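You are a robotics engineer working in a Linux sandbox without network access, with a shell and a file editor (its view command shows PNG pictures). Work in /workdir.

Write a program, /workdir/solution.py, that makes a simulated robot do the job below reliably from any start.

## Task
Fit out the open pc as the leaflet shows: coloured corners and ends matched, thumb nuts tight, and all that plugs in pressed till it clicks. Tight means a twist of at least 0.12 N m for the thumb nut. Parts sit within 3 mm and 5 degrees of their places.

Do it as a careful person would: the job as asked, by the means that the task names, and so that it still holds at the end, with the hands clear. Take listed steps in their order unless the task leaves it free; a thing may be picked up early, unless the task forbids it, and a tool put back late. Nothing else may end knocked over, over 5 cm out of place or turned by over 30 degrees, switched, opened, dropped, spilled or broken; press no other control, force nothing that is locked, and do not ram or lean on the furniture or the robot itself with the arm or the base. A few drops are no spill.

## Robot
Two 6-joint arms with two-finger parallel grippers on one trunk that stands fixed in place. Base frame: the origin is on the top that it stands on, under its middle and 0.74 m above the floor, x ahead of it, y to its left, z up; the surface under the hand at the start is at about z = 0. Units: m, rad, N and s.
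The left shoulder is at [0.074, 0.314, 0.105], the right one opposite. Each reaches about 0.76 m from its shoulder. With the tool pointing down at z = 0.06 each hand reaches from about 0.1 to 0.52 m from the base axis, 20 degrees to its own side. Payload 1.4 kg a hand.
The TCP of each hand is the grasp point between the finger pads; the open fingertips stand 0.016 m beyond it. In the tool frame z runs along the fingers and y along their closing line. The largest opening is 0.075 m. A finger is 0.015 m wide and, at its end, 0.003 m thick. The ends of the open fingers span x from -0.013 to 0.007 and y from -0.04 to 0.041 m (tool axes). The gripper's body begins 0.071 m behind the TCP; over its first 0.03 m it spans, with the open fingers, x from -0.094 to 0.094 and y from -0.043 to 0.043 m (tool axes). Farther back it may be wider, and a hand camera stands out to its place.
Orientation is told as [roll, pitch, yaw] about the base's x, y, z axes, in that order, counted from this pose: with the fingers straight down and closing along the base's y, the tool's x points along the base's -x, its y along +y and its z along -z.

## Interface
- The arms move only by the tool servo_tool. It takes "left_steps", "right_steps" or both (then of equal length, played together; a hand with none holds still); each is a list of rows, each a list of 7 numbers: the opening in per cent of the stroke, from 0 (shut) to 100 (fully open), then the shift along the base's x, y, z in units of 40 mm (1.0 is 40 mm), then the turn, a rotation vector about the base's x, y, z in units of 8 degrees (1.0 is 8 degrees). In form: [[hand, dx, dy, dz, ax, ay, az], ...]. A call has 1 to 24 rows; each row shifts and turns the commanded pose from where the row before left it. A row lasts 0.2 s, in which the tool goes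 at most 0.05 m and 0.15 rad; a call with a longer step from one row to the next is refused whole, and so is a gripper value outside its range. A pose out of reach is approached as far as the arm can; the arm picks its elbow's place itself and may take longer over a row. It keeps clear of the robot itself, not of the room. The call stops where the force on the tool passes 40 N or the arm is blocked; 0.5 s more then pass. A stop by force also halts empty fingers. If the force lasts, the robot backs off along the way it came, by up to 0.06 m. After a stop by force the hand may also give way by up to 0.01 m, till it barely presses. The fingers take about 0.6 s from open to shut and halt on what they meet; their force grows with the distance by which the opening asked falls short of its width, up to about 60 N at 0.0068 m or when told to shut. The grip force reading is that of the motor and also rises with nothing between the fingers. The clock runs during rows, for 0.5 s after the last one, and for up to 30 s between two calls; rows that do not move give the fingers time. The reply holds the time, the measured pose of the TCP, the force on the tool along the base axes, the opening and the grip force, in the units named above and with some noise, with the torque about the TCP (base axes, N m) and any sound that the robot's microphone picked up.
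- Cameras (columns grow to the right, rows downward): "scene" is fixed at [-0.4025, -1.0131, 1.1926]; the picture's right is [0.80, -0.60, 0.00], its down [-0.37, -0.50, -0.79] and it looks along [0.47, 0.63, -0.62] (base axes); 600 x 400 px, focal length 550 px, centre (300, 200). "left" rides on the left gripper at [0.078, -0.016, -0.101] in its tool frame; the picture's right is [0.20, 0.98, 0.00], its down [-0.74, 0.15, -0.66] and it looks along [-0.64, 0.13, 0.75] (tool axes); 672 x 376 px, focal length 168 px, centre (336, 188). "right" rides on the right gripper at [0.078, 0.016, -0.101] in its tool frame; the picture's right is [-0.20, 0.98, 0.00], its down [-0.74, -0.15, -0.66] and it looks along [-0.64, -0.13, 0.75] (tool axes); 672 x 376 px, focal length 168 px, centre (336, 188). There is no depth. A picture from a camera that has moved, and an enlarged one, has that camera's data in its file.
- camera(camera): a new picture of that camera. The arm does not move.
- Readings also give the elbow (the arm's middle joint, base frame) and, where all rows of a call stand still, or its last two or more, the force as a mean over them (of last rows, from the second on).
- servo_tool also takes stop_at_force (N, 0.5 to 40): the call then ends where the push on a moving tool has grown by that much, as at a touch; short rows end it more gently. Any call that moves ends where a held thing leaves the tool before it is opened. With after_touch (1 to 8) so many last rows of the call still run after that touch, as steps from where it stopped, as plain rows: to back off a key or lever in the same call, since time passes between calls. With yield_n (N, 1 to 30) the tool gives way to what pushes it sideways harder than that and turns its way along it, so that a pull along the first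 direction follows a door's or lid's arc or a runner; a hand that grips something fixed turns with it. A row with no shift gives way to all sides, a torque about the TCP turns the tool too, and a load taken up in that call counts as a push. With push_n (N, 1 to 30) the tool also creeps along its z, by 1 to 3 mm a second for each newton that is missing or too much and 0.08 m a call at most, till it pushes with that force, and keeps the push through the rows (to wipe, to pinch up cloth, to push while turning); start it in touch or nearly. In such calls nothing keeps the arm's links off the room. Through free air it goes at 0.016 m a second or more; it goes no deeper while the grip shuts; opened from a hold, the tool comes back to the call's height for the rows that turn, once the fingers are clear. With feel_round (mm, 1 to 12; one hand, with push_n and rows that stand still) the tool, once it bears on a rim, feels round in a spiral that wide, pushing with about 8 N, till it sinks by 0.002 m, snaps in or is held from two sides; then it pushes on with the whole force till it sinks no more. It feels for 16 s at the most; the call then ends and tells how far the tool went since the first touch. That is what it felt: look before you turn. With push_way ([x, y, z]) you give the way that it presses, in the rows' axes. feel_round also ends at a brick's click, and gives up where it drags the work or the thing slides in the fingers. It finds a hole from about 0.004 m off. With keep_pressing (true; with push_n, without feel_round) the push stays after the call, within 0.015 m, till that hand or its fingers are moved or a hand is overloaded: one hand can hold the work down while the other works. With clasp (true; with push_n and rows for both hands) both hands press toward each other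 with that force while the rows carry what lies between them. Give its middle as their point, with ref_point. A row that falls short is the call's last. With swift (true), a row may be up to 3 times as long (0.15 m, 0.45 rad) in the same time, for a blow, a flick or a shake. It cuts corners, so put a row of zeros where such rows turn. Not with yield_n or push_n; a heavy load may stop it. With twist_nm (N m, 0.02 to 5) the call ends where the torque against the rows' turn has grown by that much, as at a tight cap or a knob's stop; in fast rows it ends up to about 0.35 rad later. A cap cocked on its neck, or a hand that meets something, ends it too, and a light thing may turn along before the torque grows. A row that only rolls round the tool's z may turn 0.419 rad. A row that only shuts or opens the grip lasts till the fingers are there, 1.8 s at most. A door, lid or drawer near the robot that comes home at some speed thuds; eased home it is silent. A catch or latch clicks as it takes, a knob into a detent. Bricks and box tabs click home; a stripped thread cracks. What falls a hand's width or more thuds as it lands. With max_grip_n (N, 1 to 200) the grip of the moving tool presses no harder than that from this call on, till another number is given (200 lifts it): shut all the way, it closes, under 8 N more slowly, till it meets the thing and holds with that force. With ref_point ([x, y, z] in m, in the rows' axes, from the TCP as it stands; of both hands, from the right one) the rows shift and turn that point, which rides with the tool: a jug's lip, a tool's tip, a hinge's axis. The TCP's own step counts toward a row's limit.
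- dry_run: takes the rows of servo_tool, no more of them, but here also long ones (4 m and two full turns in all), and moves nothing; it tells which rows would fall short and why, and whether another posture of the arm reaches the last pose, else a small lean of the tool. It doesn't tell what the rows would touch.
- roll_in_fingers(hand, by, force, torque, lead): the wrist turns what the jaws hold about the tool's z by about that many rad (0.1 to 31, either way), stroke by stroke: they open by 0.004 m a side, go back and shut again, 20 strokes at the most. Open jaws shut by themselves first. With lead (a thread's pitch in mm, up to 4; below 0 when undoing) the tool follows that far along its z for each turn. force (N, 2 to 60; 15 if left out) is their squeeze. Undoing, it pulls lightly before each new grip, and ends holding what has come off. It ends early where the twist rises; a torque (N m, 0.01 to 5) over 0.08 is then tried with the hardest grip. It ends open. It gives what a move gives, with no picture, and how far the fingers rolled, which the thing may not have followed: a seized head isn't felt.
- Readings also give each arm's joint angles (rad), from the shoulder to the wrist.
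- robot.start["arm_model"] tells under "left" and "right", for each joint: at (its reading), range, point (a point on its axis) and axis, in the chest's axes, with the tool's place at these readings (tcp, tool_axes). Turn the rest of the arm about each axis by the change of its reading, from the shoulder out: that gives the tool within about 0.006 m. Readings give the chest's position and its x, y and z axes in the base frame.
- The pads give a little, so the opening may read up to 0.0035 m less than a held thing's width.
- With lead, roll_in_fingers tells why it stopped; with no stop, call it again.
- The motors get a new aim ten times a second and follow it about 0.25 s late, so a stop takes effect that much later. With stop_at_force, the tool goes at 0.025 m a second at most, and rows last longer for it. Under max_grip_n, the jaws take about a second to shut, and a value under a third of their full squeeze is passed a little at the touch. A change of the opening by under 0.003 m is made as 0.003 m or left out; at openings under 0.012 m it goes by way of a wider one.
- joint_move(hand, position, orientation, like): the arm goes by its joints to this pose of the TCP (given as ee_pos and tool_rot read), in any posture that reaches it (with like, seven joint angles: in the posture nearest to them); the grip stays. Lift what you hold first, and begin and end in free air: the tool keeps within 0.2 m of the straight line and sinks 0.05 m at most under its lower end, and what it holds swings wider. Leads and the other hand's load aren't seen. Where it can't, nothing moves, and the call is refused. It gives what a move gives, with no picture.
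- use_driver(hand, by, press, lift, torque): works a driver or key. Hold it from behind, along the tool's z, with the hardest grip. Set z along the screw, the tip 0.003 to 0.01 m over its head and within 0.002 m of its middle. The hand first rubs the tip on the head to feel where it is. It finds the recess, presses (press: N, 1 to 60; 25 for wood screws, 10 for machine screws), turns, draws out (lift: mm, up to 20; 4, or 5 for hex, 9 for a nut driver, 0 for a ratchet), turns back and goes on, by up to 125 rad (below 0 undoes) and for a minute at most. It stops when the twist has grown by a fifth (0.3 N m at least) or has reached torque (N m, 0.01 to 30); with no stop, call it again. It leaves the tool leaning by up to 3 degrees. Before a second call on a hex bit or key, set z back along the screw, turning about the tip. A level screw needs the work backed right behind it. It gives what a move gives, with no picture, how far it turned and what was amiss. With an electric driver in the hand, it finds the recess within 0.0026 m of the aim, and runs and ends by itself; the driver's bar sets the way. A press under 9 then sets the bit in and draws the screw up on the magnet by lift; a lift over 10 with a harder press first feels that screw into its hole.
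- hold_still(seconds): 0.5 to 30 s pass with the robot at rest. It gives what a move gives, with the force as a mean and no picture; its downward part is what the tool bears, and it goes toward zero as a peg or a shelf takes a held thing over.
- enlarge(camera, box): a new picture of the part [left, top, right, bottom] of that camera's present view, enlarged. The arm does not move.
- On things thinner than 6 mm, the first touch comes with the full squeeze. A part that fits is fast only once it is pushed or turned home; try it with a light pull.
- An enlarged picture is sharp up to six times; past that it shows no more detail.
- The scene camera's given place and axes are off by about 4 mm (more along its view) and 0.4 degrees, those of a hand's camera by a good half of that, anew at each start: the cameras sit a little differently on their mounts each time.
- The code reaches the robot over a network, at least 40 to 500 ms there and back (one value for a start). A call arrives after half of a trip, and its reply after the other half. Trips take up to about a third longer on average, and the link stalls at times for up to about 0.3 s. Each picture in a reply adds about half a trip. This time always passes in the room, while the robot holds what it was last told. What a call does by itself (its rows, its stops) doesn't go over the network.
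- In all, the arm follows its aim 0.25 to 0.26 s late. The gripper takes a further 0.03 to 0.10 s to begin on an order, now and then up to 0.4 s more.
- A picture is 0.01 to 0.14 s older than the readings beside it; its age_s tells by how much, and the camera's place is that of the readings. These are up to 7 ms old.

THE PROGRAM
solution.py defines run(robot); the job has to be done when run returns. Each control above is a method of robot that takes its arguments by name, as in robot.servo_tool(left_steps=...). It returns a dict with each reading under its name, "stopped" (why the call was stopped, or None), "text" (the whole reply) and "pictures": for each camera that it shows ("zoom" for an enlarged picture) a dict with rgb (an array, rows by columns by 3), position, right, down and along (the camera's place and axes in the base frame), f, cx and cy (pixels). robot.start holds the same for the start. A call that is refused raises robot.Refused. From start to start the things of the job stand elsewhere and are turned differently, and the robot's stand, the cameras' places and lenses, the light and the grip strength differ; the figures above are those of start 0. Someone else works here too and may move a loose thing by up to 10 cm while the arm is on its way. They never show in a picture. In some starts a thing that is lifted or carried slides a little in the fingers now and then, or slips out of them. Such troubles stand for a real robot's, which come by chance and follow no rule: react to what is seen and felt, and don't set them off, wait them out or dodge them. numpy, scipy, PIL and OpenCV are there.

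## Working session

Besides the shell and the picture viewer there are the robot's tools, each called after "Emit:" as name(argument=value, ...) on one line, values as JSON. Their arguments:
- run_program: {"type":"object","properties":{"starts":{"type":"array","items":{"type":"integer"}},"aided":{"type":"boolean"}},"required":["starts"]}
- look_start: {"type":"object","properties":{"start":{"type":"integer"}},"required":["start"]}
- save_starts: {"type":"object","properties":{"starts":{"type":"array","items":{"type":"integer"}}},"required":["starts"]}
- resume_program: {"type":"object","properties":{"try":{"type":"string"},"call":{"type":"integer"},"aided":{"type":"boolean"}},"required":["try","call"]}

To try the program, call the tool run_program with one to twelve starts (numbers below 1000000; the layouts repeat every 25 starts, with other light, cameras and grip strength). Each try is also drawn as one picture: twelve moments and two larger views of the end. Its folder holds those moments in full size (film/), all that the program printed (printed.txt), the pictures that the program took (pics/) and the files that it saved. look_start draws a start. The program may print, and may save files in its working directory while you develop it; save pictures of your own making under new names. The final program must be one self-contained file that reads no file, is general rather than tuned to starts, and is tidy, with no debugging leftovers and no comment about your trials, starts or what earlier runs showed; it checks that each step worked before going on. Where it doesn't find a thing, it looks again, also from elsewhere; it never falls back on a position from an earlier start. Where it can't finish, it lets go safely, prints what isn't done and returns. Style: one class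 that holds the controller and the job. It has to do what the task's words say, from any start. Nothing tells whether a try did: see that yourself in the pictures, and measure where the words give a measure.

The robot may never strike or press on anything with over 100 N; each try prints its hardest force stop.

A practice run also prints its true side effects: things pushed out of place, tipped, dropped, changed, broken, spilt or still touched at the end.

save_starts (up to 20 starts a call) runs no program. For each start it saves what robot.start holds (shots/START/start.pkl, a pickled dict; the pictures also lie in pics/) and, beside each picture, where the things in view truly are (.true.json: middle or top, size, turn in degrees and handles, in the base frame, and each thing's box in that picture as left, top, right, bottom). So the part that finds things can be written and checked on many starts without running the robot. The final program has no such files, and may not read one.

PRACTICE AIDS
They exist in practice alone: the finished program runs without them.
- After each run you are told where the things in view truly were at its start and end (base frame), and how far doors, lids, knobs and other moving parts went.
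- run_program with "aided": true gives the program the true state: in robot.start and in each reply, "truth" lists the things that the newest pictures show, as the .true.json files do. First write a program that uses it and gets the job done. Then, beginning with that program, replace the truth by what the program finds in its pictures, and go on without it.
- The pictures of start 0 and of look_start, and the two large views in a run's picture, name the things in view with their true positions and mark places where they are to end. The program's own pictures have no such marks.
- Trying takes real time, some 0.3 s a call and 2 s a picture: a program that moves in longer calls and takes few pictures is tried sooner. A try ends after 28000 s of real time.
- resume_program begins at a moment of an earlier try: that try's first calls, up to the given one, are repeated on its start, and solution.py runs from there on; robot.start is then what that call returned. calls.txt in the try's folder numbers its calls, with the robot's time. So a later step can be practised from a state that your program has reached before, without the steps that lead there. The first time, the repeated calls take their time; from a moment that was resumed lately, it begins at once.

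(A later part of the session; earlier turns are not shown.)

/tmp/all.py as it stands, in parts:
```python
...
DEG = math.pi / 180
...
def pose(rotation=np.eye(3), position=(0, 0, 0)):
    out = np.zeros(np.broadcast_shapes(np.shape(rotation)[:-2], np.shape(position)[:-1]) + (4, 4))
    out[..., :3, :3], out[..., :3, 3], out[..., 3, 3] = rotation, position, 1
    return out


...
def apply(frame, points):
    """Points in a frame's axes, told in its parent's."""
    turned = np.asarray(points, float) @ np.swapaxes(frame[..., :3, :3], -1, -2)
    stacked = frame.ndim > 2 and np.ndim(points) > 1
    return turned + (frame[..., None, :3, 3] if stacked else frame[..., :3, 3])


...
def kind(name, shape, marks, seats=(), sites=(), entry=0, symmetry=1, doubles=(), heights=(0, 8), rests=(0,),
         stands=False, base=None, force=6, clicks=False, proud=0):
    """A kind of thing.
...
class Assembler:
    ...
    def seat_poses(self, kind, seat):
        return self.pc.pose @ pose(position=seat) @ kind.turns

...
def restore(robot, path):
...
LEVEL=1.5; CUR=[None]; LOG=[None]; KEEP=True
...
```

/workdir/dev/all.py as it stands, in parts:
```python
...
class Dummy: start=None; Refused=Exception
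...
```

Emit:
run_program(starts=[2,3,7,9,10,11,13,14,15,16])

```text
start 2: the program ran to its end; ended at 180 s after 122 calls; force stops 0; side effects: none; picture: runs/033_start2/film.png
truly, at the start (base frame, m): large heat sink middle [0.401, -0.177, 0.018], turned -83.0 degrees; white case fan middle [0.257, -0.26, 0.036], turned -90.0 degrees; power supply middle [0.635, -0.216, 0.028], turned -10.0 degrees; thumb nut middle [0.179, 0.059, 0.008], turned -43.0 degrees; thumb nut middle [0.121, -0.033, 0.008], turned -115.0 degrees; thumb nut middle [0.384, -0.319, 0.008], turned -4.0 degrees; thumb nut middle [0.496, -0.151, 0.008], turned -138.0 degrees; red cooler fan middle [0.516, -0.278, 0.008], turned 139.0 degrees; memory module middle [0.257, 0.367, 0.029], turned -97.0 degrees; memory module middle [0.301, 0.362, 0.029], turned -97.0 degrees; graphics card middle [0.512, 0.139, 0.008], turned 89.0 degrees; network card middle [0.198, 0.318, 0.006], turned 78.0 degrees; disk drive middle [0.444, 0.344, 0.046], turned -97.0 degrees; disk drive middle [0.489, 0.338, 0.046], turned -97.0 degrees; slotted foam holder middle [0.374, 0.353, 0.014], turned -97.0 degrees; plus key cap middle [0.424, -0.381, 0.006], turned -82.0 degrees
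truly, at the end (base frame, m): processor middle [0.261, -0.154, 0.023], turned -90.0 degrees; large heat sink middle [0.401, -0.177, 0.018], turned -83.0 degrees; white case fan middle [0.257, -0.26, 0.036], turned -90.0 degrees; power supply middle [0.635, -0.216, 0.028], turned -10.0 degrees; thumb nut middle [0.179, 0.059, 0.008], turned -43.0 degrees; thumb nut middle [0.121, -0.033, 0.008], turned -115.0 degrees; thumb nut middle [0.384, -0.319, 0.008], turned -4.0 degrees; thumb nut middle [0.496, -0.151, 0.008], turned -138.0 degrees; red cooler fan middle [0.516, -0.278, 0.008], turned 139.0 degrees; small heat sink middle [0.187, -0.155, 0.01], turned -164.0 degrees; memory module middle [0.257, 0.367, 0.029], turned -97.0 degrees; memory module middle [0.301, 0.362, 0.029], turned -97.0 degrees; graphics card middle [0.512, 0.139, 0.008], turned 89.0 degrees; network card middle [0.198, 0.318, 0.006], turned 78.0 degrees; disk drive middle [0.444, 0.344, 0.046], turned -97.0 degrees; disk drive middle [0.489, 0.338, 0.046], turned -97.0 degrees
pc [375.9  71.3] proc 0.20 cpu 43 MB 313

start 3: the program ran to its end; ended at 178 s after 116 calls; force stops 0; side effects: none; picture: runs/033_start3/film.png
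truly, at the start (base frame, m): processor middle [0.252, -0.049, 0.023], turned -93.0 degrees; large heat sink middle [0.415, -0.079, 0.018], turned -102.0 degrees; white case fan middle [0.242, -0.154, 0.036], turned -93.0 degrees; power supply middle [0.619, -0.14, 0.028], turned 2.0 degrees; thumb nut middle [0.307, -0.214, 0.012], turned -130.0 degrees; thumb nut middle [0.17, -0.036, 0.008], turned -68.0 degrees; thumb nut middle [0.145, -0.172, 0.008], turned 17.0 degrees; thumb nut middle [0.204, -0.271, 0.008], turned 94.0 degrees; red cooler fan middle [0.123, 0.119, 0.008], turned -161.0 degrees; small heat sink middle [0.384, -0.201, 0.01], turned -121.0 degrees; memory module middle [0.307, 0.491, 0.029], turned -87.0 degrees; memory module middle [0.351, 0.493, 0.029], turned -87.0 degrees; graphics card middle [0.236, 0.392, 0.008], turned -14.0 degrees; network card middle [0.181, 0.483, 0.006], turned 180.0 degrees; disk drive middle [0.494, 0.501, 0.046], turned -87.0 degrees; disk drive middle [0.54, 0.504, 0.046], turned -87.0 degrees
truly, at the end (base frame, m): processor middle [0.252, -0.049, 0.023], turned -93.0 degrees; large heat sink middle [0.415, -0.079, 0.018], turned -102.0 degrees; white case fan middle [0.242, -0.154, 0.036], turned -93.0 degrees; power supply middle [0.619, -0.14, 0.028], turned 2.0 degrees; thumb nut middle [0.307, -0.214, 0.012], turned -130.0 degrees; thumb nut middle [0.17, -0.036, 0.008], turned -68.0 degrees; thumb nut middle [0.145, -0.172, 0.008], turned 17.0 degrees; thumb nut middle [0.204, -0.271, 0.008], turned 94.0 degrees; red cooler fan middle [0.123, 0.119, 0.008], turned -161.0 degrees; small heat sink middle [0.384, -0.201, 0.01], turned -121.0 degrees; memory module middle [0.307, 0.491, 0.029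], turned -87.0 degrees; memory module middle [0.351, 0.493, 0.029], turned -87.0 degrees; graphics card middle [0.236, 0.392, 0.008], turned -14.0 degrees; network card middle [0.181, 0.483, 0.006], turned 180.0 degrees; disk drive middle [0.494, 0.501, 0.046], turned -87.0 degrees; disk drive middle [0.54, 0.504, 0.046], turned -87.0 degrees
pc [367.2 165.5] proc 0.15 cpu 45 MB 327

start 7: the program ran to its end; ended at 157 s after 118 calls; force stops 0; side effects: none; picture: runs/033_start7/film.png
truly, at the start (base frame, m): processor middle [0.233, -0.183, 0.023], turned -91.0 degrees; large heat sink middle [0.41, -0.173, 0.018], turned -89.0 degrees; white case fan middle [0.228, -0.289, 0.036], turned -91.0 degrees; power supply middle [0.499, -0.144, 0.028], turned -1.0 degrees; thumb nut middle [0.473, -0.292, 0.008], turned 169.0 degrees; thumb nut middle [0.389, -0.315, 0.008], turned 65.0 degrees; thumb nut middle [0.218, 0.016, 0.008], turned 81.0 degrees; thumb nut middle [0.555, -0.255, 0.008], turned 145.0 degrees; red cooler fan middle [0.03, -0.161, 0.008], turned -100.0 degrees; small heat sink middle [0.652, -0.289, 0.01], turned 68.0 degrees; memory module middle [0.229, 0.372, 0.029], turned -85.0 degrees; memory module middle [0.273, 0.376, 0.029], turned -85.0 degrees; graphics card middle [0.452, 0.276, 0.008], turned 15.0 degrees; network card middle [0.176, 0.371, 0.011], turned -22.0 degrees; disk drive middle [0.416, 0.388, 0.046], turned -85.0 degrees; disk drive middle [0.462, 0.391, 0.046], turned -85.0 degrees
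truly, at the end (base frame, m): processor middle [0.233, -0.183, 0.023], turned -91.0 degrees; large heat sink middle [0.41, -0.173, 0.018], turned -89.0 degrees; white case fan middle [0.228, -0.289, 0.036], turned -91.0 degrees; power supply middle [0.499, -0.144, 0.028], turned -1.0 degrees; thumb nut middle [0.473, -0.292, 0.008], turned 169.0 degrees; thumb nut middle [0.389, -0.315, 0.008], turned 65.0 degrees; thumb nut middle [0.218, 0.016, 0.008], turned 81.0 degrees; thumb nut middle [0.555, -0.255, 0.008], turned 145.0 degrees; small heat sink middle [0.652, -0.289, 0.01], turned 68.0 degrees; memory module middle [0.229, 0.372, 0.029], turned -85.0 degrees; memory module middle [0.273, 0.376, 0.029], turned -85.0 degrees; graphics card middle [0.452, 0.276, 0.008], turned 15.0 degrees; network card middle [0.176, 0.371, 0.011], turned -22.0 degrees; disk drive middle [0.416, 0.388, 0.046], turned -85.0 degrees; disk drive middle [0.462, 0.391, 0.046], turned -85.0 degrees; pegged foam holder middle [0.255, -0.239, 0.01], turned -91.0 degrees
pc [364.5  61.7] larg 0.24 proc 0.21 cpu 46 MB 342

start 9: the program ran to its end; ended at 189 s after 117 calls; force stops 0; side effects: none; picture: runs/033_start9/film.png
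truly, at the start (base frame, m): processor middle [0.261, -0.054, 0.023], turned -90.0 degrees; large heat sink middle [0.403, -0.056, 0.018], turned -76.0 degrees; white case fan middle [0.257, -0.16, 0.036], turned -90.0 degrees; power supply middle [0.5, -0.187, 0.028], turned -144.0 degrees; thumb nut middle [0.094, 0.061, 0.008], turned 141.0 degrees; thumb nut middle [0.154, -0.222, 0.008], turned -89.0 degrees; thumb nut middle [0.152, 0.096, 0.008], turned -112.0 degrees; thumb nut middle [0.189, 0.022, 0.008], turned 13.0 degrees; red cooler fan middle [0.178, -0.131, 0.008], turned 178.0 degrees; small heat sink middle [0.394, -0.19, 0.01], turned -74.0 degrees; memory module middle [0.172, 0.441, 0.029], turned -83.0 degrees; memory module middle [0.216, 0.447, 0.029], turned -83.0 degrees; graphics card middle [0.454, 0.545, 0.008], turned 132.0 degrees; network card middle [0.111, 0.486, 0.006], turned 114.0 degrees; disk drive middle [0.359, 0.465, 0.046], turned -83.0 degrees; disk drive middle [0.405, 0.471, 0.046], turned -83.0 degrees
truly, at the end (base frame, m): processor middle [0.261, -0.054, 0.023], turned -90.0 degrees; large heat sink middle [0.403, -0.056, 0.018], turned -76.0 degrees; white case fan middle [0.257, -0.16, 0.036], turned -90.0 degrees; power supply middle [0.5, -0.187, 0.028], turned -144.0 degrees; thumb nut middle [0.094, 0.061, 0.008], turned 141.0 degrees; thumb nut middle [0.154, -0.222, 0.008], turned -89.0 degrees; thumb nut middle [0.152, 0.096, 0.008], turned -112.0 degrees; thumb nut middle [0.189, 0.022, 0.008], turned 13.0 degrees; red cooler fan middle [0.178, -0.131, 0.008], turned 178.0 degrees; small heat sink middle [0.394, -0.19, 0.01], turned -74.0 degrees; memory module middle [0.172, 0.441, 0.029], turned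 -83.0 degrees; memory module middle [0.216, 0.447, 0.029], turned -83.0 degrees; graphics card middle [0.454, 0.545, 0.008], turned 132.0 degrees; disk drive middle [0.359, 0.465, 0.046], turned -83.0 degrees; disk drive middle [0.405, 0.471, 0.046], turned -83.0 degrees; pegged foam holder middle [0.283, -0.11, 0.01], turned -90.0 degrees
pc [368.3 170.5] grap 0.20 proc 0.13 cpu 42 MB 340

start 10: the program ran to its end; ended at 217 s after 117 calls; force stops 0; side effects: none; picture: runs/033_start10/film.png
truly, at the start (base frame, m): processor middle [0.261, -0.054, 0.023], turned -90.0 degrees; large heat sink middle [0.405, -0.037, 0.018], turned -88.0 degrees; white case fan middle [0.257, -0.16, 0.036], turned -90.0 degrees; power supply middle [0.503, -0.06, 0.028], turned 0.0 degrees; thumb nut middle [0.368, -0.126, 0.008], turned -108.0 degrees; thumb nut middle [0.1, -0.12, 0.008], turned 43.0 degrees; thumb nut middle [0.157, 0.08, 0.008], turned 75.0 degrees; thumb nut middle [0.178, -0.029, 0.008], turned -91.0 degrees; red cooler fan middle [0.41, -0.219, 0.008], turned 70.0 degrees; small heat sink middle [0.427, -0.134, 0.01], turned -43.0 degrees; memory module middle [0.147, 0.48, 0.029], turned -100.0 degrees; memory module middle [0.19, 0.472, 0.029], turned -100.0 degrees; graphics card middle [0.284, 0.455, 0.043], turned -100.0 degrees; network card middle [0.428, 0.459, 0.01], turned -87.0 degrees; disk drive middle [0.332, 0.446, 0.046], turned -100.0 degrees; disk drive middle [0.377, 0.438, 0.046], turned -100.0 degrees
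truly, at the end (base frame, m): processor middle [0.261, -0.054, 0.023], turned -90.0 degrees; large heat sink middle [0.405, -0.037, 0.018], turned -88.0 degrees; white case fan middle [0.257, -0.16, 0.036], turned -90.0 degrees; power supply middle [0.503, -0.06, 0.028], turned 0.0 degrees; thumb nut middle [0.368, -0.126, 0.008], turned -108.0 degrees; thumb nut middle [0.1, -0.12, 0.008], turned 43.0 degrees; thumb nut middle [0.157, 0.08, 0.008], turned 75.0 degrees; thumb nut middle [0.178, -0.029, 0.008], turned -91.0 degrees; red cooler fan middle [0.41, -0.219, 0.008], turned 70.0 degrees; small heat sink middle [0.427, -0.134, 0.01], turned -43.0 degrees; memory module middle [0.147, 0.48, 0.029], turned -100.0 degrees; memory module middle [0.19, 0.472, 0.029], turned -100.0 degrees; graphics card middle [0.284, 0.455, 0.043], turned -100.0 degrees; network card middle [0.428, 0.459, 0.01], turned -87.0 degrees; disk drive middle [0.332, 0.446, 0.046], turned -100.0 degrees; disk drive middle [0.377, 0.438, 0.046], turned -100.0 degrees
pc [372.6 175.6] netw 0.20 grap 0.20 proc 0.17 cpu 46 MB 328

start 11: the program ran to its end; ended at 165 s after 117 calls; force stops 0; side effects: none; picture: runs/033_start11/film.png
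truly, at the start (base frame, m): processor middle [0.261, 0.146, 0.023], turned -90.0 degrees; large heat sink middle [0.401, 0.146, 0.018], turned -91.0 degrees; power supply middle [0.519, 0.106, 0.028], turned 111.0 degrees; thumb nut middle [0.055, 0.167, 0.008], turned 91.0 degrees; thumb nut middle [0.176, 0.298, 0.008], turned -180.0 degrees; thumb nut middle [0.661, 0.1, 0.008], turned -8.0 degrees; red cooler fan middle [0.393, 0.006, 0.008], turned -73.0 degrees; small heat sink middle [0.502, -0.016, 0.01], turned 179.0 degrees; memory module middle [0.236, 0.616, 0.029], turned -91.0 degrees; memory module middle [0.28, 0.616, 0.029], turned -91.0 degrees; graphics card middle [0.17, 0.617, 0.008], turned -112.0 degrees; network card middle [0.164, 0.48, 0.006], turned 7.0 degrees; disk drive middle [0.424, 0.615, 0.046], turned -91.0 degrees; disk drive middle [0.47, 0.614, 0.046], turned -91.0 degrees; number pad middle [0.366, -0.29, 0.008], turned -90.0 degrees; open pc middle [0.368, 0.37, 0.02], turned -90.0 degrees
truly, at the end (base frame, m): processor middle [0.261, 0.146, 0.023], turned -90.0 degrees; large heat sink middle [0.401, 0.146, 0.018], turned -91.0 degrees; white case fan middle [0.257, 0.04, 0.036], turned -90.0 degrees; power supply middle [0.519, 0.106, 0.028], turned 111.0 degrees; thumb nut middle [0.055, 0.167, 0.008], turned 91.0 degrees; thumb nut middle [0.176, 0.298, 0.008], turned -180.0 degrees; thumb nut middle [0.187, 0.133, 0.008], turned 177.0 degrees; thumb nut middle [0.661, 0.1, 0.008], turned -8.0 degrees; red cooler fan middle [0.393, 0.006, 0.008], turned -73.0 degrees; small heat sink middle [0.502, -0.016, 0.01], turned 179.0 degrees; memory module middle [0.236, 0.616, 0.029], turned -91.0 degrees; memory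 module middle [0.28, 0.616, 0.029], turned -91.0 degrees; graphics card middle [0.17, 0.617, 0.008], turned -112.0 degrees; network card middle [0.164, 0.48, 0.006], turned 7.0 degrees; disk drive middle [0.424, 0.615, 0.046], turned -91.0 degrees; disk drive middle [0.47, 0.614, 0.046], turned -91.0 degrees
pc [367.6 376.3] proc 0.13 cpu 45 MB 340

start 13: the program ran to its end; ended at 166 s after 116 calls; force stops 0; side effects: none; picture: runs/033_start13/film.png
truly, at the start (base frame, m): processor middle [0.188, -0.174, 0.023], turned -76.0 degrees; large heat sink middle [0.412, -0.156, 0.018], turned -97.0 degrees; white case fan middle [0.209, -0.278, 0.036], turned -76.0 degrees; power supply middle [0.533, -0.214, 0.028], turned -144.0 degrees; thumb nut middle [0.157, 0.049, 0.008], turned 142.0 degrees; thumb nut middle [0.178, -0.055, 0.008], turned 24.0 degrees; red cooler fan middle [0.369, -0.27, 0.008], turned 154.0 degrees; small heat sink middle [0.45, -0.322, 0.01], turned -147.0 degrees; memory module middle [0.223, 0.331, 0.029], turned -92.0 degrees; memory module middle [0.267, 0.329, 0.029], turned -92.0 degrees; graphics card middle [0.515, 0.154, 0.008], turned -91.0 degrees; network card middle [0.18, 0.178, 0.006], turned -72.0 degrees; disk drive middle [0.411, 0.324, 0.046], turned -92.0 degrees; disk drive middle [0.457, 0.322, 0.046], turned -92.0 degrees; slotted foam holder middle [0.341, 0.326, 0.014], turned -92.0 degrees; plus key cap middle [0.424, -0.381, 0.006], turned -82.0 degrees
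truly, at the end (base frame, m): large heat sink middle [0.412, -0.156, 0.018], turned -97.0 degrees; white case fan middle [0.209, -0.278, 0.036], turned -76.0 degrees; power supply middle [0.533, -0.214, 0.028], turned -144.0 degrees; thumb nut middle [0.157, 0.049, 0.008], turned 142.0 degrees; thumb nut middle [0.225, -0.15, 0.016], turned 118.0 degrees; thumb nut middle [0.198, -0.223, 0.016], turned -130.0 degrees; red cooler fan middle [0.369, -0.27, 0.008], turned 154.0 degrees; small heat sink middle [0.45, -0.322, 0.01], turned -147.0 degrees; memory module middle [0.223, 0.331, 0.029], turned -92.0 degrees; memory module middle [0.267, 0.329, 0.029], turned -92.0 degrees; graphics card middle [0.515, 0.154, 0.008], turned -91.0 degrees; network card middle [0.18, 0.178, 0.006], turned -72.0 degrees; disk drive middle [0.411, 0.324, 0.046], turned -92.0 degrees; disk drive middle [0.457, 0.322, 0.046], turned -92.0 degrees; pegged foam holder middle [0.222, -0.223, 0.01], turned -76.0 degrees; slotted foam holder middle [0.341, 0.326, 0.014], turned -92.0 degrees
pc [366.9  62. ] grap 0.15 proc 0.09 thum 0.23 cpu 49 MB 316

start 14: the program ran to its end; ended at 175 s after 118 calls; force stops 0; side effects: none; picture: runs/033_start14/film.png
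truly, at the start (base frame, m): processor middle [0.273, 0.132, 0.023], turned -89.0 degrees; large heat sink middle [0.122, 0.136, 0.018], turned -18.0 degrees; power supply middle [0.473, 0.12, 0.028], turned -24.0 degrees; thumb nut middle [0.109, 0.015, 0.008], turned 2.0 degrees; thumb nut middle [0.158, 0.235, 0.008], turned 56.0 degrees; thumb nut middle [0.396, 0.136, 0.008], turned 92.0 degrees; thumb nut middle [0.151, 0.277, 0.008], turned -119.0 degrees; red cooler fan middle [0.405, 0.004, 0.008], turned 33.0 degrees; small heat sink middle [0.534, 0.017, 0.01], turned -4.0 degrees; memory module middle [0.198, 0.72, 0.029], turned -111.0 degrees; memory module middle [0.239, 0.704, 0.029], turned -111.0 degrees; graphics card middle [0.511, 0.473, 0.008], turned -90.0 degrees; network card middle [0.161, 0.433, 0.006], turned -65.0 degrees; disk drive middle [0.373, 0.652, 0.046], turned -111.0 degrees; disk drive middle [0.416, 0.635, 0.046], turned -111.0 degrees; number pad middle [0.366, -0.29, 0.008], turned -90.0 degrees
truly, at the end (base frame, m): processor middle [0.273, 0.132, 0.023], turned -89.0 degrees; large heat sink middle [0.122, 0.136, 0.018], turned -18.0 degrees; white case fan middle [0.27, 0.026, 0.036], turned -89.0 degrees; power supply middle [0.473, 0.12, 0.028], turned -24.0 degrees; thumb nut middle [0.109, 0.015, 0.008], turned 2.0 degrees; thumb nut middle [0.158, 0.235, 0.008], turned 56.0 degrees; thumb nut middle [0.396, 0.136, 0.008], turned 92.0 degrees; thumb nut middle [0.151, 0.277, 0.008], turned -119.0 degrees; red cooler fan middle [0.405, 0.004, 0.008], turned 33.0 degrees; small heat sink middle [0.534, 0.017, 0.01], turned -4.0 degrees; memory module middle [0.198, 0.72, 0.029], turned -111.0 degrees; memory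 module middle [0.239, 0.704, 0.029], turned -111.0 degrees; graphics card middle [0.511, 0.473, 0.008], turned -90.0 degrees; network card middle [0.161, 0.433, 0.006], turned -65.0 degrees; disk drive middle [0.373, 0.652, 0.046], turned -111.0 degrees; disk drive middle [0.416, 0.635, 0.046], turned -111.0 degrees
pc [353.9 385.1] proc 0.10 thum 0.15 cpu 47 MB 324

start 15: the program ran to its end; ended at 162 s after 118 calls; force stops 0; side effects: none; picture: runs/033_start15/film.png
truly, at the start (base frame, m): processor middle [0.172, -0.173, 0.023], turned -51.0 degrees; large heat sink middle [0.432, -0.216, 0.018], turned 82.0 degrees; white case fan middle [0.235, -0.258, 0.036], turned -51.0 degrees; power supply middle [0.571, -0.291, 0.028], turned -91.0 degrees; thumb nut middle [0.177, 0.064, 0.008], turned -84.0 degrees; thumb nut middle [0.461, -0.109, 0.008], turned 119.0 degrees; thumb nut middle [0.508, -0.08, 0.008], turned -103.0 degrees; thumb nut middle [0.485, -0.4, 0.008], turned 17.0 degrees; red cooler fan middle [0.553, -0.201, 0.008], turned 43.0 degrees; small heat sink middle [0.151, -0.029, 0.01], turned -37.0 degrees; memory module middle [0.25, 0.335, 0.029], turned -90.0 degrees; memory module middle [0.294, 0.335, 0.029], turned -90.0 degrees; graphics card middle [0.193, 0.35, 0.008], turned 86.0 degrees; network card middle [0.57, 0.327, 0.006], turned -152.0 degrees; disk drive middle [0.438, 0.335, 0.046], turned -90.0 degrees; disk drive middle [0.484, 0.335, 0.046], turned -90.0 degrees
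truly, at the end (base frame, m): processor middle [0.172, -0.173, 0.023], turned -51.0 degrees; large heat sink middle [0.432, -0.216, 0.018], turned 82.0 degrees; white case fan middle [0.235, -0.258, 0.036], turned -51.0 degrees; power supply middle [0.571, -0.291, 0.028], turned -91.0 degrees; thumb nut middle [0.177, 0.064, 0.008], turned -84.0 degrees; thumb nut middle [0.461, -0.109, 0.008], turned 119.0 degrees; thumb nut middle [0.508, -0.08, 0.008], turned -103.0 degrees; thumb nut middle [0.485, -0.4, 0.008], turned 17.0 degrees; red cooler fan middle [0.553, -0.201, 0.008], turned 43.0 degrees; small heat sink middle [0.151, -0.029, 0.01], turned -37.0 degrees; memory module middle [0.25, 0.335, 0.029], turned -90.0 degrees; memory module middle [0.294, 0.335, 0.029], turned -90.0 degrees; graphics card middle [0.193, 0.35, 0.008], turned 86.0 degrees; network card middle [0.57, 0.327, 0.006], turned -152.0 degrees; disk drive middle [0.438, 0.335, 0.046], turned -90.0 degrees; disk drive middle [0.484, 0.335, 0.046], turned -90.0 degrees
pc [366.7  62.6] netw 0.14 larg 0.24 proc 0.15 thum 0.00 cpu 46 MB 296

start 16: the program ran to its end; ended at 172 s after 119 calls; force stops 0; side effects: none; picture: runs/033_start16/film.png
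truly, at the start (base frame, m): processor middle [0.272, 0.167, 0.023], turned -91.0 degrees; large heat sink middle [0.428, 0.149, 0.018], turned -95.0 degrees; white case fan middle [0.267, 0.061, 0.036], turned -91.0 degrees; power supply middle [0.637, 0.058, 0.028], turned -36.0 degrees; thumb nut middle [0.172, 0.45, 0.008], turned -118.0 degrees; thumb nut middle [0.018, 0.134, 0.008], turned 142.0 degrees; thumb nut middle [0.181, 0.167, 0.008], turned 89.0 degrees; red cooler fan middle [0.39, 0.004, 0.008], turned -94.0 degrees; small heat sink middle [0.558, 0.076, 0.01], turned -75.0 degrees; memory module middle [0.249, 0.642, 0.029], turned -89.0 degrees; memory module middle [0.292, 0.643, 0.029], turned -89.0 degrees; graphics card middle [0.16, 0.511, 0.008], turned 3.0 degrees; network card middle [0.17, 0.665, 0.006], turned -163.0 degrees; disk drive middle [0.436, 0.645, 0.046], turned -89.0 degrees; disk drive middle [0.482, 0.646, 0.046], turned -89.0 degrees; number pad middle [0.366, -0.29, 0.008], turned -90.0 degrees
truly, at the end (base frame, m): processor middle [0.272, 0.167, 0.023], turned -91.0 degrees; large heat sink middle [0.428, 0.149, 0.018], turned -95.0 degrees; white case fan middle [0.267, 0.061, 0.036], turned -91.0 degrees; power supply middle [0.637, 0.058, 0.028], turned -36.0 degrees; thumb nut middle [0.172, 0.45, 0.008], turned -118.0 degrees; thumb nut middle [0.093, 0.101, 0.008], turned 174.0 degrees; thumb nut middle [0.018, 0.134, 0.008], turned 142.0 degrees; thumb nut middle [0.181, 0.167, 0.008], turned 89.0 degrees; red cooler fan middle [0.39, 0.004, 0.008], turned -94.0 degrees; small heat sink middle [0.558, 0.076, 0.01], turned -75.0 degrees; memory module middle [0.249, 0.642, 0.029], turned -89.0 degrees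; memory module middle [0.292, 0.643, 0.029], turned -89.0 degrees; graphics card middle [0.16, 0.511, 0.008], turned 3.0 degrees; network card middle [0.17, 0.665, 0.006], turned -163.0 degrees; disk drive middle [0.436, 0.645, 0.046], turned -89.0 degrees; disk drive middle [0.482, 0.646, 0.046], turned -89.0 degrees
pc [369.2 379.7] smal 0.23 proc 0.18 cpu 41 MB 303
```

```bash
sort -k2 -n /tmp/mem.log | tail -3
```

```text
08:38:31 2193 1791 8.77
08:38:41 2220 1764 8.96
08:38:51 2223 1761 9.12
```

Emit:
run_program(starts=[12,17,18,19])

```text
start 12: the program ran to its end; ended at 218 s after 120 calls; force stops 0; side effects: none; picture: runs/034_start12/film.png
truly, at the start (base frame, m): large heat sink middle [0.106, 0.085, 0.018], turned 97.0 degrees; white case fan middle [0.267, -0.195, 0.036], turned -91.0 degrees; power supply middle [0.41, -0.04, 0.028], turned 71.0 degrees; thumb nut middle [0.489, -0.276, 0.008], turned -158.0 degrees; thumb nut middle [0.106, -0.073, 0.008], turned 91.0 degrees; thumb nut middle [0.446, -0.111, 0.008], turned 174.0 degrees; thumb nut middle [0.445, -0.167, 0.008], turned -165.0 degrees; red cooler fan middle [0.554, -0.189, 0.008], turned 113.0 degrees; small heat sink middle [0.545, -0.063, 0.01], turned 116.0 degrees; memory module middle [0.25, 0.435, 0.029], turned -90.0 degrees; memory module middle [0.294, 0.435, 0.029], turned -90.0 degrees; graphics card middle [0.393, 0.506, 0.026], turned 92.0 degrees; network card middle [0.221, 0.352, 0.015], turned -51.0 degrees; disk drive middle [0.438, 0.435, 0.046], turned -90.0 degrees; disk drive middle [0.484, 0.435, 0.046], turned -90.0 degrees; plus key cap middle [0.424, -0.281, 0.006], turned -82.0 degrees
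truly, at the end (base frame, m): processor middle [0.273, -0.089, 0.023], turned -91.0 degrees; large heat sink middle [0.106, 0.085, 0.018], turned 97.0 degrees; white case fan middle [0.267, -0.195, 0.036], turned -91.0 degrees; power supply middle [0.41, -0.04, 0.028], turned 71.0 degrees; thumb nut middle [0.489, -0.276, 0.008], turned -158.0 degrees; thumb nut middle [0.106, -0.073, 0.008], turned 91.0 degrees; thumb nut middle [0.446, -0.111, 0.008], turned 174.0 degrees; thumb nut middle [0.445, -0.167, 0.008], turned -165.0 degrees; red cooler fan middle [0.554, -0.189, 0.008], turned 113.0 degrees; small heat sink middle [0.545, -0.063, 0.01], turned 116.0 degrees; memory module middle [0.25, 0.435, 0.029], turned -90.0 degrees; memory module middle [0.294, 0.435, 0.029], turned -90.0 degrees; graphics card middle [0.393, 0.506, 0.026], turned 92.0 degrees; network card middle [0.221, 0.352, 0.015], turned -51.0 degrees; disk drive middle [0.438, 0.435, 0.046], turned -90.0 degrees; disk drive middle [0.484, 0.435, 0.046], turned -90.0 degrees
pc [364.5 169.5] smal 0.22 proc 0.22 thum 0.23 cpu 40 MB 339

start 17: the program ran to its end; ended at 179 s after 117 calls; force stops 0; side effects: none; picture: runs/034_start17/film.png
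truly, at the start (base frame, m): processor middle [0.261, -0.354, 0.023], turned -90.0 degrees; large heat sink middle [0.402, -0.383, 0.018], turned 85.0 degrees; white case fan middle [0.257, -0.46, 0.036], turned -90.0 degrees; power supply middle [0.499, -0.39, 0.028], turned 1.0 degrees; thumb nut middle [0.257, -0.293, 0.011], turned 64.0 degrees; thumb nut middle [0.176, -0.217, 0.008], turned 131.0 degrees; thumb nut middle [0.182, -0.422, 0.008], turned 136.0 degrees; thumb nut middle [0.164, -0.274, 0.008], turned 65.0 degrees; red cooler fan middle [0.437, -0.511, 0.008], turned 151.0 degrees; small heat sink middle [0.621, -0.379, 0.01], turned -144.0 degrees; memory module middle [0.254, 0.165, 0.029], turned -95.0 degrees; memory module middle [0.297, 0.161, 0.029], turned -95.0 degrees; graphics card middle [0.168, 0.039, 0.008], turned 25.0 degrees; network card middle [0.165, 0.182, 0.006], turned 1.0 degrees; disk drive middle [0.441, 0.148, 0.046], turned -95.0 degrees; disk drive middle [0.487, 0.143, 0.046], turned -95.0 degrees
truly, at the end (base frame, m): processor middle [0.261, -0.354, 0.023], turned -90.0 degrees; large heat sink middle [0.402, -0.383, 0.018], turned 85.0 degrees; white case fan middle [0.257, -0.46, 0.036], turned -90.0 degrees; power supply middle [0.499, -0.39, 0.028], turned 1.0 degrees; thumb nut middle [0.257, -0.293, 0.011], turned 64.0 degrees; thumb nut middle [0.176, -0.217, 0.008], turned 131.0 degrees; thumb nut middle [0.182, -0.422, 0.008], turned 136.0 degrees; thumb nut middle [0.164, -0.274, 0.008], turned 65.0 degrees; red cooler fan middle [0.437, -0.511, 0.008], turned 151.0 degrees; small heat sink middle [0.621, -0.379, 0.01], turned -144.0 degrees; memory module middle [0.254, 0.165, 0.029], turned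 -95.0 degrees; memory module middle [0.297, 0.161, 0.029], turned -95.0 degrees; graphics card middle [0.168, 0.039, 0.008], turned 25.0 degrees; network card middle [0.165, 0.182, 0.006], turned 1.0 degrees; disk drive middle [0.441, 0.148, 0.046], turned -95.0 degrees; disk drive middle [0.487, 0.143, 0.046], turned -95.0 degrees
pc [ 361.7 -138.2] smal 0.23 thum 0.15 cpu 42 MB 331

start 18: the program ran to its end; ended at 167 s after 116 calls; force stops 0; side effects: none; picture: runs/034_start18/film.png
truly, at the start (base frame, m): processor middle [0.182, 0.026, 0.023], turned -87.0 degrees; large heat sink middle [0.411, 0.034, 0.018], turned -82.0 degrees; white case fan middle [0.183, -0.08, 0.036], turned -87.0 degrees; power supply middle [0.505, 0.052, 0.028], turned 1.0 degrees; thumb nut middle [0.154, 0.318, 0.008], turned -46.0 degrees; thumb nut middle [0.348, -0.113, 0.008], turned -127.0 degrees; thumb nut middle [0.498, 0.134, 0.008], turned 100.0 degrees; thumb nut middle [0.163, 0.247, 0.008], turned -133.0 degrees; red cooler fan middle [0.535, -0.115, 0.008], turned -48.0 degrees; small heat sink middle [0.572, -0.005, 0.01], turned -8.0 degrees; memory module middle [0.133, 0.514, 0.029], turned -91.0 degrees; memory module middle [0.177, 0.513, 0.029], turned -91.0 degrees; graphics card middle [0.092, 0.596, 0.013], turned -127.0 degrees; network card middle [0.218, 0.516, 0.039], turned -91.0 degrees; disk drive middle [0.321, 0.51, 0.046], turned -91.0 degrees; disk drive middle [0.367, 0.509, 0.046], turned -91.0 degrees
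truly, at the end (base frame, m): processor middle [0.182, 0.026, 0.023], turned -87.0 degrees; large heat sink middle [0.411, 0.034, 0.018], turned -82.0 degrees; white case fan middle [0.183, -0.08, 0.036], turned -87.0 degrees; power supply middle [0.505, 0.052, 0.028], turned 1.0 degrees; thumb nut middle [0.154, 0.318, 0.008], turned -46.0 degrees; thumb nut middle [0.348, -0.113, 0.008], turned -127.0 degrees; thumb nut middle [0.498, 0.134, 0.008], turned 100.0 degrees; thumb nut middle [0.163, 0.247, 0.008], turned -133.0 degrees; red cooler fan middle [0.535, -0.115, 0.008], turned -48.0 degrees; small heat sink middle [0.572, -0.005, 0.01], turned -8.0 degrees; memory module middle [0.133, 0.514, 0.029], turned -91.0 degrees; memory module middle [0.177, 0.513, 0.029], turned -91.0 degrees; graphics card middle [0.092, 0.596, 0.013], turned -127.0 degrees; network card middle [0.218, 0.516, 0.039], turned -91.0 degrees; disk drive middle [0.321, 0.51, 0.046], turned -91.0 degrees; disk drive middle [0.367, 0.509, 0.046], turned -91.0 degrees
pc [350.2 285.6] smal 0.15 netw 0.23 proc 0.16 thum 0.17 thum 0.21 cpu 45 MB 311

start 19: the program ran to its end; ended at 159 s after 117 calls; force stops 0; side effects: none; picture: runs/034_start19/film.png
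truly, at the start (base frame, m): processor middle [0.261, -0.154, 0.023], turned -90.0 degrees; large heat sink middle [0.418, -0.194, 0.018], turned -87.0 degrees; white case fan middle [0.257, -0.26, 0.036], turned -90.0 degrees; power supply middle [0.52, -0.332, 0.028], turned -94.0 degrees; thumb nut middle [0.203, 0.039, 0.008], turned -9.0 degrees; thumb nut middle [0.515, 0.033, 0.008], turned 89.0 degrees; thumb nut middle [0.191, -0.347, 0.008], turned 36.0 degrees; thumb nut middle [0.328, -0.144, 0.015], turned 2.0 degrees; red cooler fan middle [0.149, -0.222, 0.008], turned -168.0 degrees; small heat sink middle [0.619, -0.231, 0.01], turned -169.0 degrees; memory module middle [0.218, 0.352, 0.029], turned -79.0 degrees; memory module middle [0.261, 0.36, 0.029], turned -79.0 degrees; graphics card middle [0.355, 0.379, 0.043], turned -79.0 degrees; network card middle [0.175, 0.117, 0.006], turned -79.0 degrees; disk drive middle [0.403, 0.387, 0.046], turned -79.0 degrees; disk drive middle [0.448, 0.395, 0.046], turned -79.0 degrees
truly, at the end (base frame, m): processor middle [0.261, -0.154, 0.023], turned -90.0 degrees; large heat sink middle [0.418, -0.194, 0.018], turned -87.0 degrees; white case fan middle [0.257, -0.26, 0.036], turned -90.0 degrees; power supply middle [0.52, -0.332, 0.028], turned -94.0 degrees; thumb nut middle [0.203, 0.039, 0.008], turned -9.0 degrees; thumb nut middle [0.515, 0.033, 0.008], turned 89.0 degrees; thumb nut middle [0.191, -0.347, 0.008], turned 36.0 degrees; thumb nut middle [0.328, -0.144, 0.015], turned 2.0 degrees; red cooler fan middle [0.149, -0.222, 0.008], turned -168.0 degrees; small heat sink middle [0.619, -0.231, 0.01], turned -169.0 degrees; memory module middle [0.218, 0.352, 0.029], turned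 -79.0 degrees; memory module middle [0.261, 0.36, 0.029], turned -79.0 degrees; graphics card middle [0.355, 0.379, 0.043], turned -79.0 degrees; network card middle [0.175, 0.117, 0.006], turned -79.0 degrees; disk drive middle [0.403, 0.387, 0.046], turned -79.0 degrees; disk drive middle [0.448, 0.395, 0.046], turned -79.0 degrees
pc [367.9  72.1] smal 0.22 grap 0.23 proc 0.16 thum 0.24 thum 0.00 cpu 46 MB 340
```

```bash
cd /workdir
cat > dev/cov.py <<'E'
exec(open('/workdir/dev/all.py').read())
def stock(L):
    f=[g for r in ('034','033','032') for g in glob.glob('/workdir/runs/%s_start%d/state_*stock.pkl'%(r,L))][0]
    return restore(Dummy(),f)
def simulate(L,verbose=False):
    """plans every part in order, putting each in its seat afterwards"""
    global LEVEL
    a=stock(L); out=[]; LEVEL=1 if verbose else 0
    for k in a.kinds:
        for seat in k.seats:
            loose=[t for t in a.things if t.kind and t.kind.name==k.name and t.seat is None and t.pose is not None]
            if not loose: out.append('%s MISSING'%k.name[:7]); continue
            part,plan=min(((p,a.plan(p,seat)) for p in loose),key=lambda x:x[1].cost)
            m=apply(part.pose,part.shape.middle)*1e3
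            if plan.cost>6: out.append('%s(%d,%d) %s'%(k.name[:7],m[0],m[1],'INF' if plan.cost>99 else '%.0f%s'%(plan.cost,plan.then.func.__name__[0])))
            part.pose=a.seat_poses(k,seat)[0]; part.seat=seat
    return out
if __name__=='__main__':
    for L in map(int,sys.argv[1:]):
        t=time.time(); print(L,' | '.join(simulate(L)),'t%.0f'%(time.time()-t),flush=True)
E
(python3 dev/cov.py 0 1 2 3 4 5 6 7 8 9 > /tmp/c1.txt 2>&1 &  python3 dev/cov.py 10 11 12 13 14 15 16 17 18 19 > /tmp/c2.txt 2>&1; wait); cat /tmp/c1.txt /tmp/c2.txt
```

```text
0 thumb n(418,-261) 7h | thumb n(211,-147) 8h | thumb n(195,101) 8h | thumb n(102,55) INF | red coo(613,-167) INF | network(564,391) INF t12
1 thumb n(307,-415) 6h | thumb n(372,-445) 6h | thumb n(168,-269) INF | memory (241,167) 10h | memory (200,180) 10h | disk dr(383,129) 10h | disk dr(429,115) 10h t32
2 thumb n(394,-320) 7h | thumb n(128,-32) 8h | thumb n(508,-151) INF | red coo(528,-279) 6s | network(206,319) 6h | graphic(516,143) INF | disk dr(495,341) 10h | power s(647,-216) INF t22
3 process(662,574) INF | thumb n(299,-219) 7h | thumb n(194,-275) INF | thumb n(137,-173) INF | network(183,481) 8h | graphic(237,388) 8h | disk dr(498,495) 10h | disk dr(544,496) INF | power s(614,-149) INF t15
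4 thumb n(144,-184) 6h | thumb n(122,146) 7h | thumb n(204,-243) 7h | thumb n(505,-68) INF | network(165,382) 11h | disk dr(503,435) 11h t23
5 thumb n(162,86) 7h | thumb n(208,4) 8h | thumb n(192,-246) INF | thumb n(142,-252) INF | network(168,363) 7h | graphic(178,182) 7h | disk dr(502,366) 11h t17
6 thumb n(495,-272) 7h | thumb n(564,-285) 8h | thumb n(196,99) INF | small h(612,-237) INF | network(154,295) 7h | graphic(491,426) 7h | disk dr(492,325) INF t11
7 thumb n(541,-269) 6h | thumb n(458,-305) 6h | thumb n(375,-328) INF | small h(635,-306) INF | network(178,366) 11h | graphic(449,266) 8h t18
8 thumb n(213,-15) 6h | thumb n(154,-384) 6h | thumb n(357,-419) 12h | thumb n(71,-107) INF | small h(473,-465) 6i | network(167,205) 10h | power s(531,-348) INF t28
9 thumb n(187,23) 6h | thumb n(92,62) 7h | thumb n(151,96) 7h | thumb n(151,-224) INF | memory (171,443) 10h | network(111,487) 10h | graphic(449,543) 9h t22
10 thumb n(162,82) INF | thumb n(185,-25) INF | thumb n(374,-122) INF | memory (188,476) 12h | memory (189,474) 10h | network(421,456) INF t17
11 thumb n(663,105) INF | memory (233,622) 11h | memory (277,622) 10h | network(160,484) 10h | graphic(166,623) 10h | disk dr(426,624) 10h | disk dr(474,630) 10h t31
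12 thumb n(477,-280) 6h | thumb n(99,-71) 8h | thumb n(440,-113) INF | thumb n(440,-169) INF | red coo(549,-191) INF | small h(537,-67) 7s | network(215,355) 9h | graphic(390,509) 10h | disk dr(480,436) 10h t16
13 process(541,222) INF | thumb n(154,47) 6h | thumb n(218,-154) 10h | thumb n(188,-229) INF | thumb n(172,-57) INF | graphic(681,-404) INF t19
14 thumb n(391,152) 11h | thumb n(152,239) INF | thumb n(106,21) INF | memory (209,713) 11h | memory (208,712) 10h | network(142,439) 10h | graphic(492,493) INF | disk dr(346,668) 10h | disk dr(390,656) 10h t32
15 thumb n(175,62) INF | thumb n(466,-412) INF | thumb n(503,-92) INF | thumb n MISSING | red coo(546,-213) INF | network(535,311) INF | graphic(198,345) 9h | disk dr(490,325) 10h t9
16 thumb n(21,137) 10h | thumb n(184,174) INF | thumb n(96,107) INF | thumb n(171,460) INF | memory (289,652) 11h | memory (289,652) 10h | network(165,673) 10h | graphic(158,518) 10h | disk dr(433,656) 10h | disk dr(482,659) 11h | power s(650,66) INF t38
17 thumb n(152,-270) 6h | thumb n(167,-423) 7h | thumb n(173,66) INF | small h(611,-395) INF | disk dr(487,132) INF | disk dr(442,137) INF t16
18 thumb n(340,-101) 6h | thumb n(342,-99) INF | thumb n(132,323) INF | red coo(534,-93) INF | small h(560,15) INF | memory (102,521) 11h | memory (146,522) 10h | graphic(57,602) 11h | disk dr(291,525) 10h | power s(500,72) INF t25
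19 thumb n(329,-142) 7h | thumb n(514,35) INF | thumb n MISSING | red coo(149,-225) 6s t6
```

```bash
cd /workdir; cat > /tmp/v.py <<'E'
__name__='x'
exec(open('/workdir/dev/cov.py').read())
import io,contextlib
for L in map(int,sys.argv[1:]):
    a=stock(L); LEVEL=1
    for k in a.kinds:
        for j,seat in enumerate(k.seats):
            loose=[t for t in a.things if t.kind and t.kind.name==k.name and t.seat is None and t.pose is not None]
            if not loose: continue
            res=[]
            for p in loose:
                s=io.StringIO()
                with contextlib.redirect_stdout(s): pl=a.plan(p,seat)
                res.append((pl.cost,p,s.getvalue().strip()))
            c,p,s=min(res,key=lambda r:r[0])
            if c>99: print(L,j,s[9:-9],np.round(apply(p.pose,p.shape.middle)*1e3),'yaw %.0f'%(math.atan2(p.pose[1,2 if k.proud else 0],p.pose[0,2 if k.proud else 0])/DEG),flush=True)
            p.pose=a.seat_poses(k,seat)[0]; p.seat=seat
E
(python3 /tmp/v.py 0 1 2 3 4 5 6 7 8 9 > /tmp/c1.txt 2>&1 &  python3 /tmp/v.py 10 11 12 13 14 15 16 17 18 19 > /tmp/c2.txt 2>&1; wait); cat /tmp/c1.txt /tmp/c2.txt
```

```text
0 3 n thumb nut holds [0, 0] ends [0.5 0.7] [102.  55.   7.] yaw 62
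0 0 n red cooler fan holds [0, 0] ends [0.5 3.3] [ 613. -168.    7.] yaw -115
0 0 n network card holds [0, 0] ends [0.3 1.6] [564. 391.   6.] yaw 8
1 3 n thumb nut holds [0, 0] ends [0.9 0.5] [ 168. -270.    5.] yaw -156
2 3 n thumb nut holds [0, 0] ends [0.5 0.7] [ 508. -152.    6.] yaw 44
2 0 n graphics card holds [0, 0] ends [0.4 1.4] [516. 143.  10.] yaw 78
2 0 n power supply holds [0, 0] ends [1.3 0.7] [ 648. -217.   26.] yaw -102
3 0 n processor holds [0, 0] ends [0.8 inf] [663. 575.  28.] yaw 59
3 2 n thumb nut holds [0, 0] ends [0.5 2.9] [ 194. -275.    5.] yaw -88
3 3 n thumb nut holds [0, 0] ends [0.4 1. ] [ 137. -174.    5.] yaw 119
3 1 n disk drive holds [0, 0] ends [0.6 0.8] [545. 497.  45.] yaw -91
3 0 n power supply holds [0, 0] ends [0.7 inf] [ 614. -149.   25.] yaw 91
4 3 n thumb nut holds [0, 0] ends [0.4 1. ] [506. -68.   7.] yaw 115
5 2 n thumb nut holds [0, 0] ends [0.5 1.2] [ 193. -246.    6.] yaw 53
5 3 n thumb nut holds [0, 0] ends [0.5 0.7] [ 142. -252.    5.] yaw -109
6 3 n thumb nut holds [0, 0] ends [0.5 0.5] [197. 100.   6.] yaw 53
6 0 n small heat sink holds [0, 0] ends [0.6 0.6] [ 612. -238.   10.] yaw -89
6 1 n disk drive holds [0, 0] ends [1.3 0.5] [492. 326.  46.] yaw -91
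7 3 n thumb nut holds [0, 0] ends [0.5 0.6] [ 375. -328.    6.] yaw -116
7 0 n small heat sink holds [0, 0] ends [0.6 0.6] [ 636. -307.    9.] yaw -27
8 3 n thumb nut holds [0, 0] ends [0.6 0.5] [  71. -108.    8.] yaw -100
8 0 n power supply holds [0, 0] ends [inf 1.1] [ 532. -349.   27.] yaw 108
9 3 n thumb nut holds [0, 0] ends [0.4 1. ] [ 152. -224.    7.] yaw 91
10 1 n thumb nut holds [0, 0] ends [0.6 1.8] [163.  82.   5.] yaw 180
10 2 n thumb nut holds [0, 0] ends [0.5 inf] [185. -26.   4.] yaw 90
10 3 n thumb nut holds [0, 0] ends [0.4 1. ] [ 375. -122.    7.] yaw -3
10 0 n network card holds [0, 0] ends [0.3 3.1] [422. 456.  25.] yaw -39
11 3 n thumb nut holds [0, 0] ends [0.5 inf] [663. 105.   5.] yaw 173
12 2 n thumb nut holds [0, 2] ends [0.5 inf] [ 441. -113.    6.] yaw -9
12 3 n thumb nut holds [0, 0] ends [0.4 1. ] [ 440. -169.    6.] yaw 15
12 0 n red cooler fan holds [0, 0] ends [0.5 inf] [ 549. -192.    5.] yaw -67
13 0 n processor holds [0, 0] ends [0.8 1.2] [541. 222.  21.] yaw 178
13 2 n thumb nut holds [0, 0] ends [0.5 1.2] [ 188. -229.   13.] yaw 49
13 3 n thumb nut holds [0, 0] ends [0.5 0.6] [173. -58.   5.] yaw 126
13 0 n graphics card holds [0, 0] ends [0.4 1.4] [ 682. -404.   25.] yaw -18
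14 1 n thumb nut holds [0, 0] ends [0.5 inf] [152. 239.   6.] yaw -64
14 3 n thumb nut holds [0, 0] ends [0.4 inf] [107.  22.   5.] yaw -176
14 0 n graphics card holds [0, 0] ends [0.4 inf] [492. 493.  10.] yaw -36
15 0 n thumb nut holds [0, 0] ends [0.6 1. ] [175.  62.   6.] yaw 95
15 1 n thumb nut holds [0, 0] ends [0.5 1.1] [ 466. -412.   10.] yaw -166
15 2 n thumb nut holds [0, 0] ends [0.5 1.2] [504. -92.   6.] yaw 82
15 0 n red cooler fan holds [0, 0] ends [0.7 2. ] [ 547. -214.    4.] yaw 41
15 0 n network card holds [0, 0] ends [0.3 1.3] [536. 311.  22.] yaw 1
16 1 n thumb nut holds [0, 0] ends [0.6 inf] [184. 175.   6.] yaw -90
16 2 n thumb nut holds [0, 0] ends [0.5 inf] [ 97. 107.   4.] yaw -82
16 3 n thumb nut holds [8, 0] ends [0.5 inf] [172. 461.   8.] yaw 63
16 0 n power supply holds [0, 0] ends [0.4 inf] [651.  67.  25.] yaw 55
17 3 n thumb nut holds [0, 0] ends [0.9 0.5] [174.  67.   7.] yaw 39
17 0 n small heat sink holds [0, 0] ends [1.4 0.6] [ 611. -396.    8.] yaw -57
17 0 n disk drive holds [12, 0] ends [inf 0.3] [487. 133.  42.] yaw -97
17 1 n disk drive holds [12, 0] ends [inf 0.5] [443. 138.  41.] yaw -98
18 2 n thumb nut holds [0, 0] ends [0.4 inf] [ 343. -100.    5.] yaw 55
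18 3 n thumb nut holds [0, 0] ends [0.4 inf] [132. 324.   7.] yaw 135
18 0 n red cooler fan holds [0, 0] ends [0.5 inf] [535. -93.   4.] yaw 44
18 0 n small heat sink holds [0, 0] ends [0.6 4.4] [561.  15.   8.] yaw -89
18 0 n power supply holds [0, 0] ends [0.5 inf] [501.  73.  28.] yaw 93
19 2 n thumb nut holds [0, 0] ends [0.5 1.2] [515.  35.   1.] yaw -98
```

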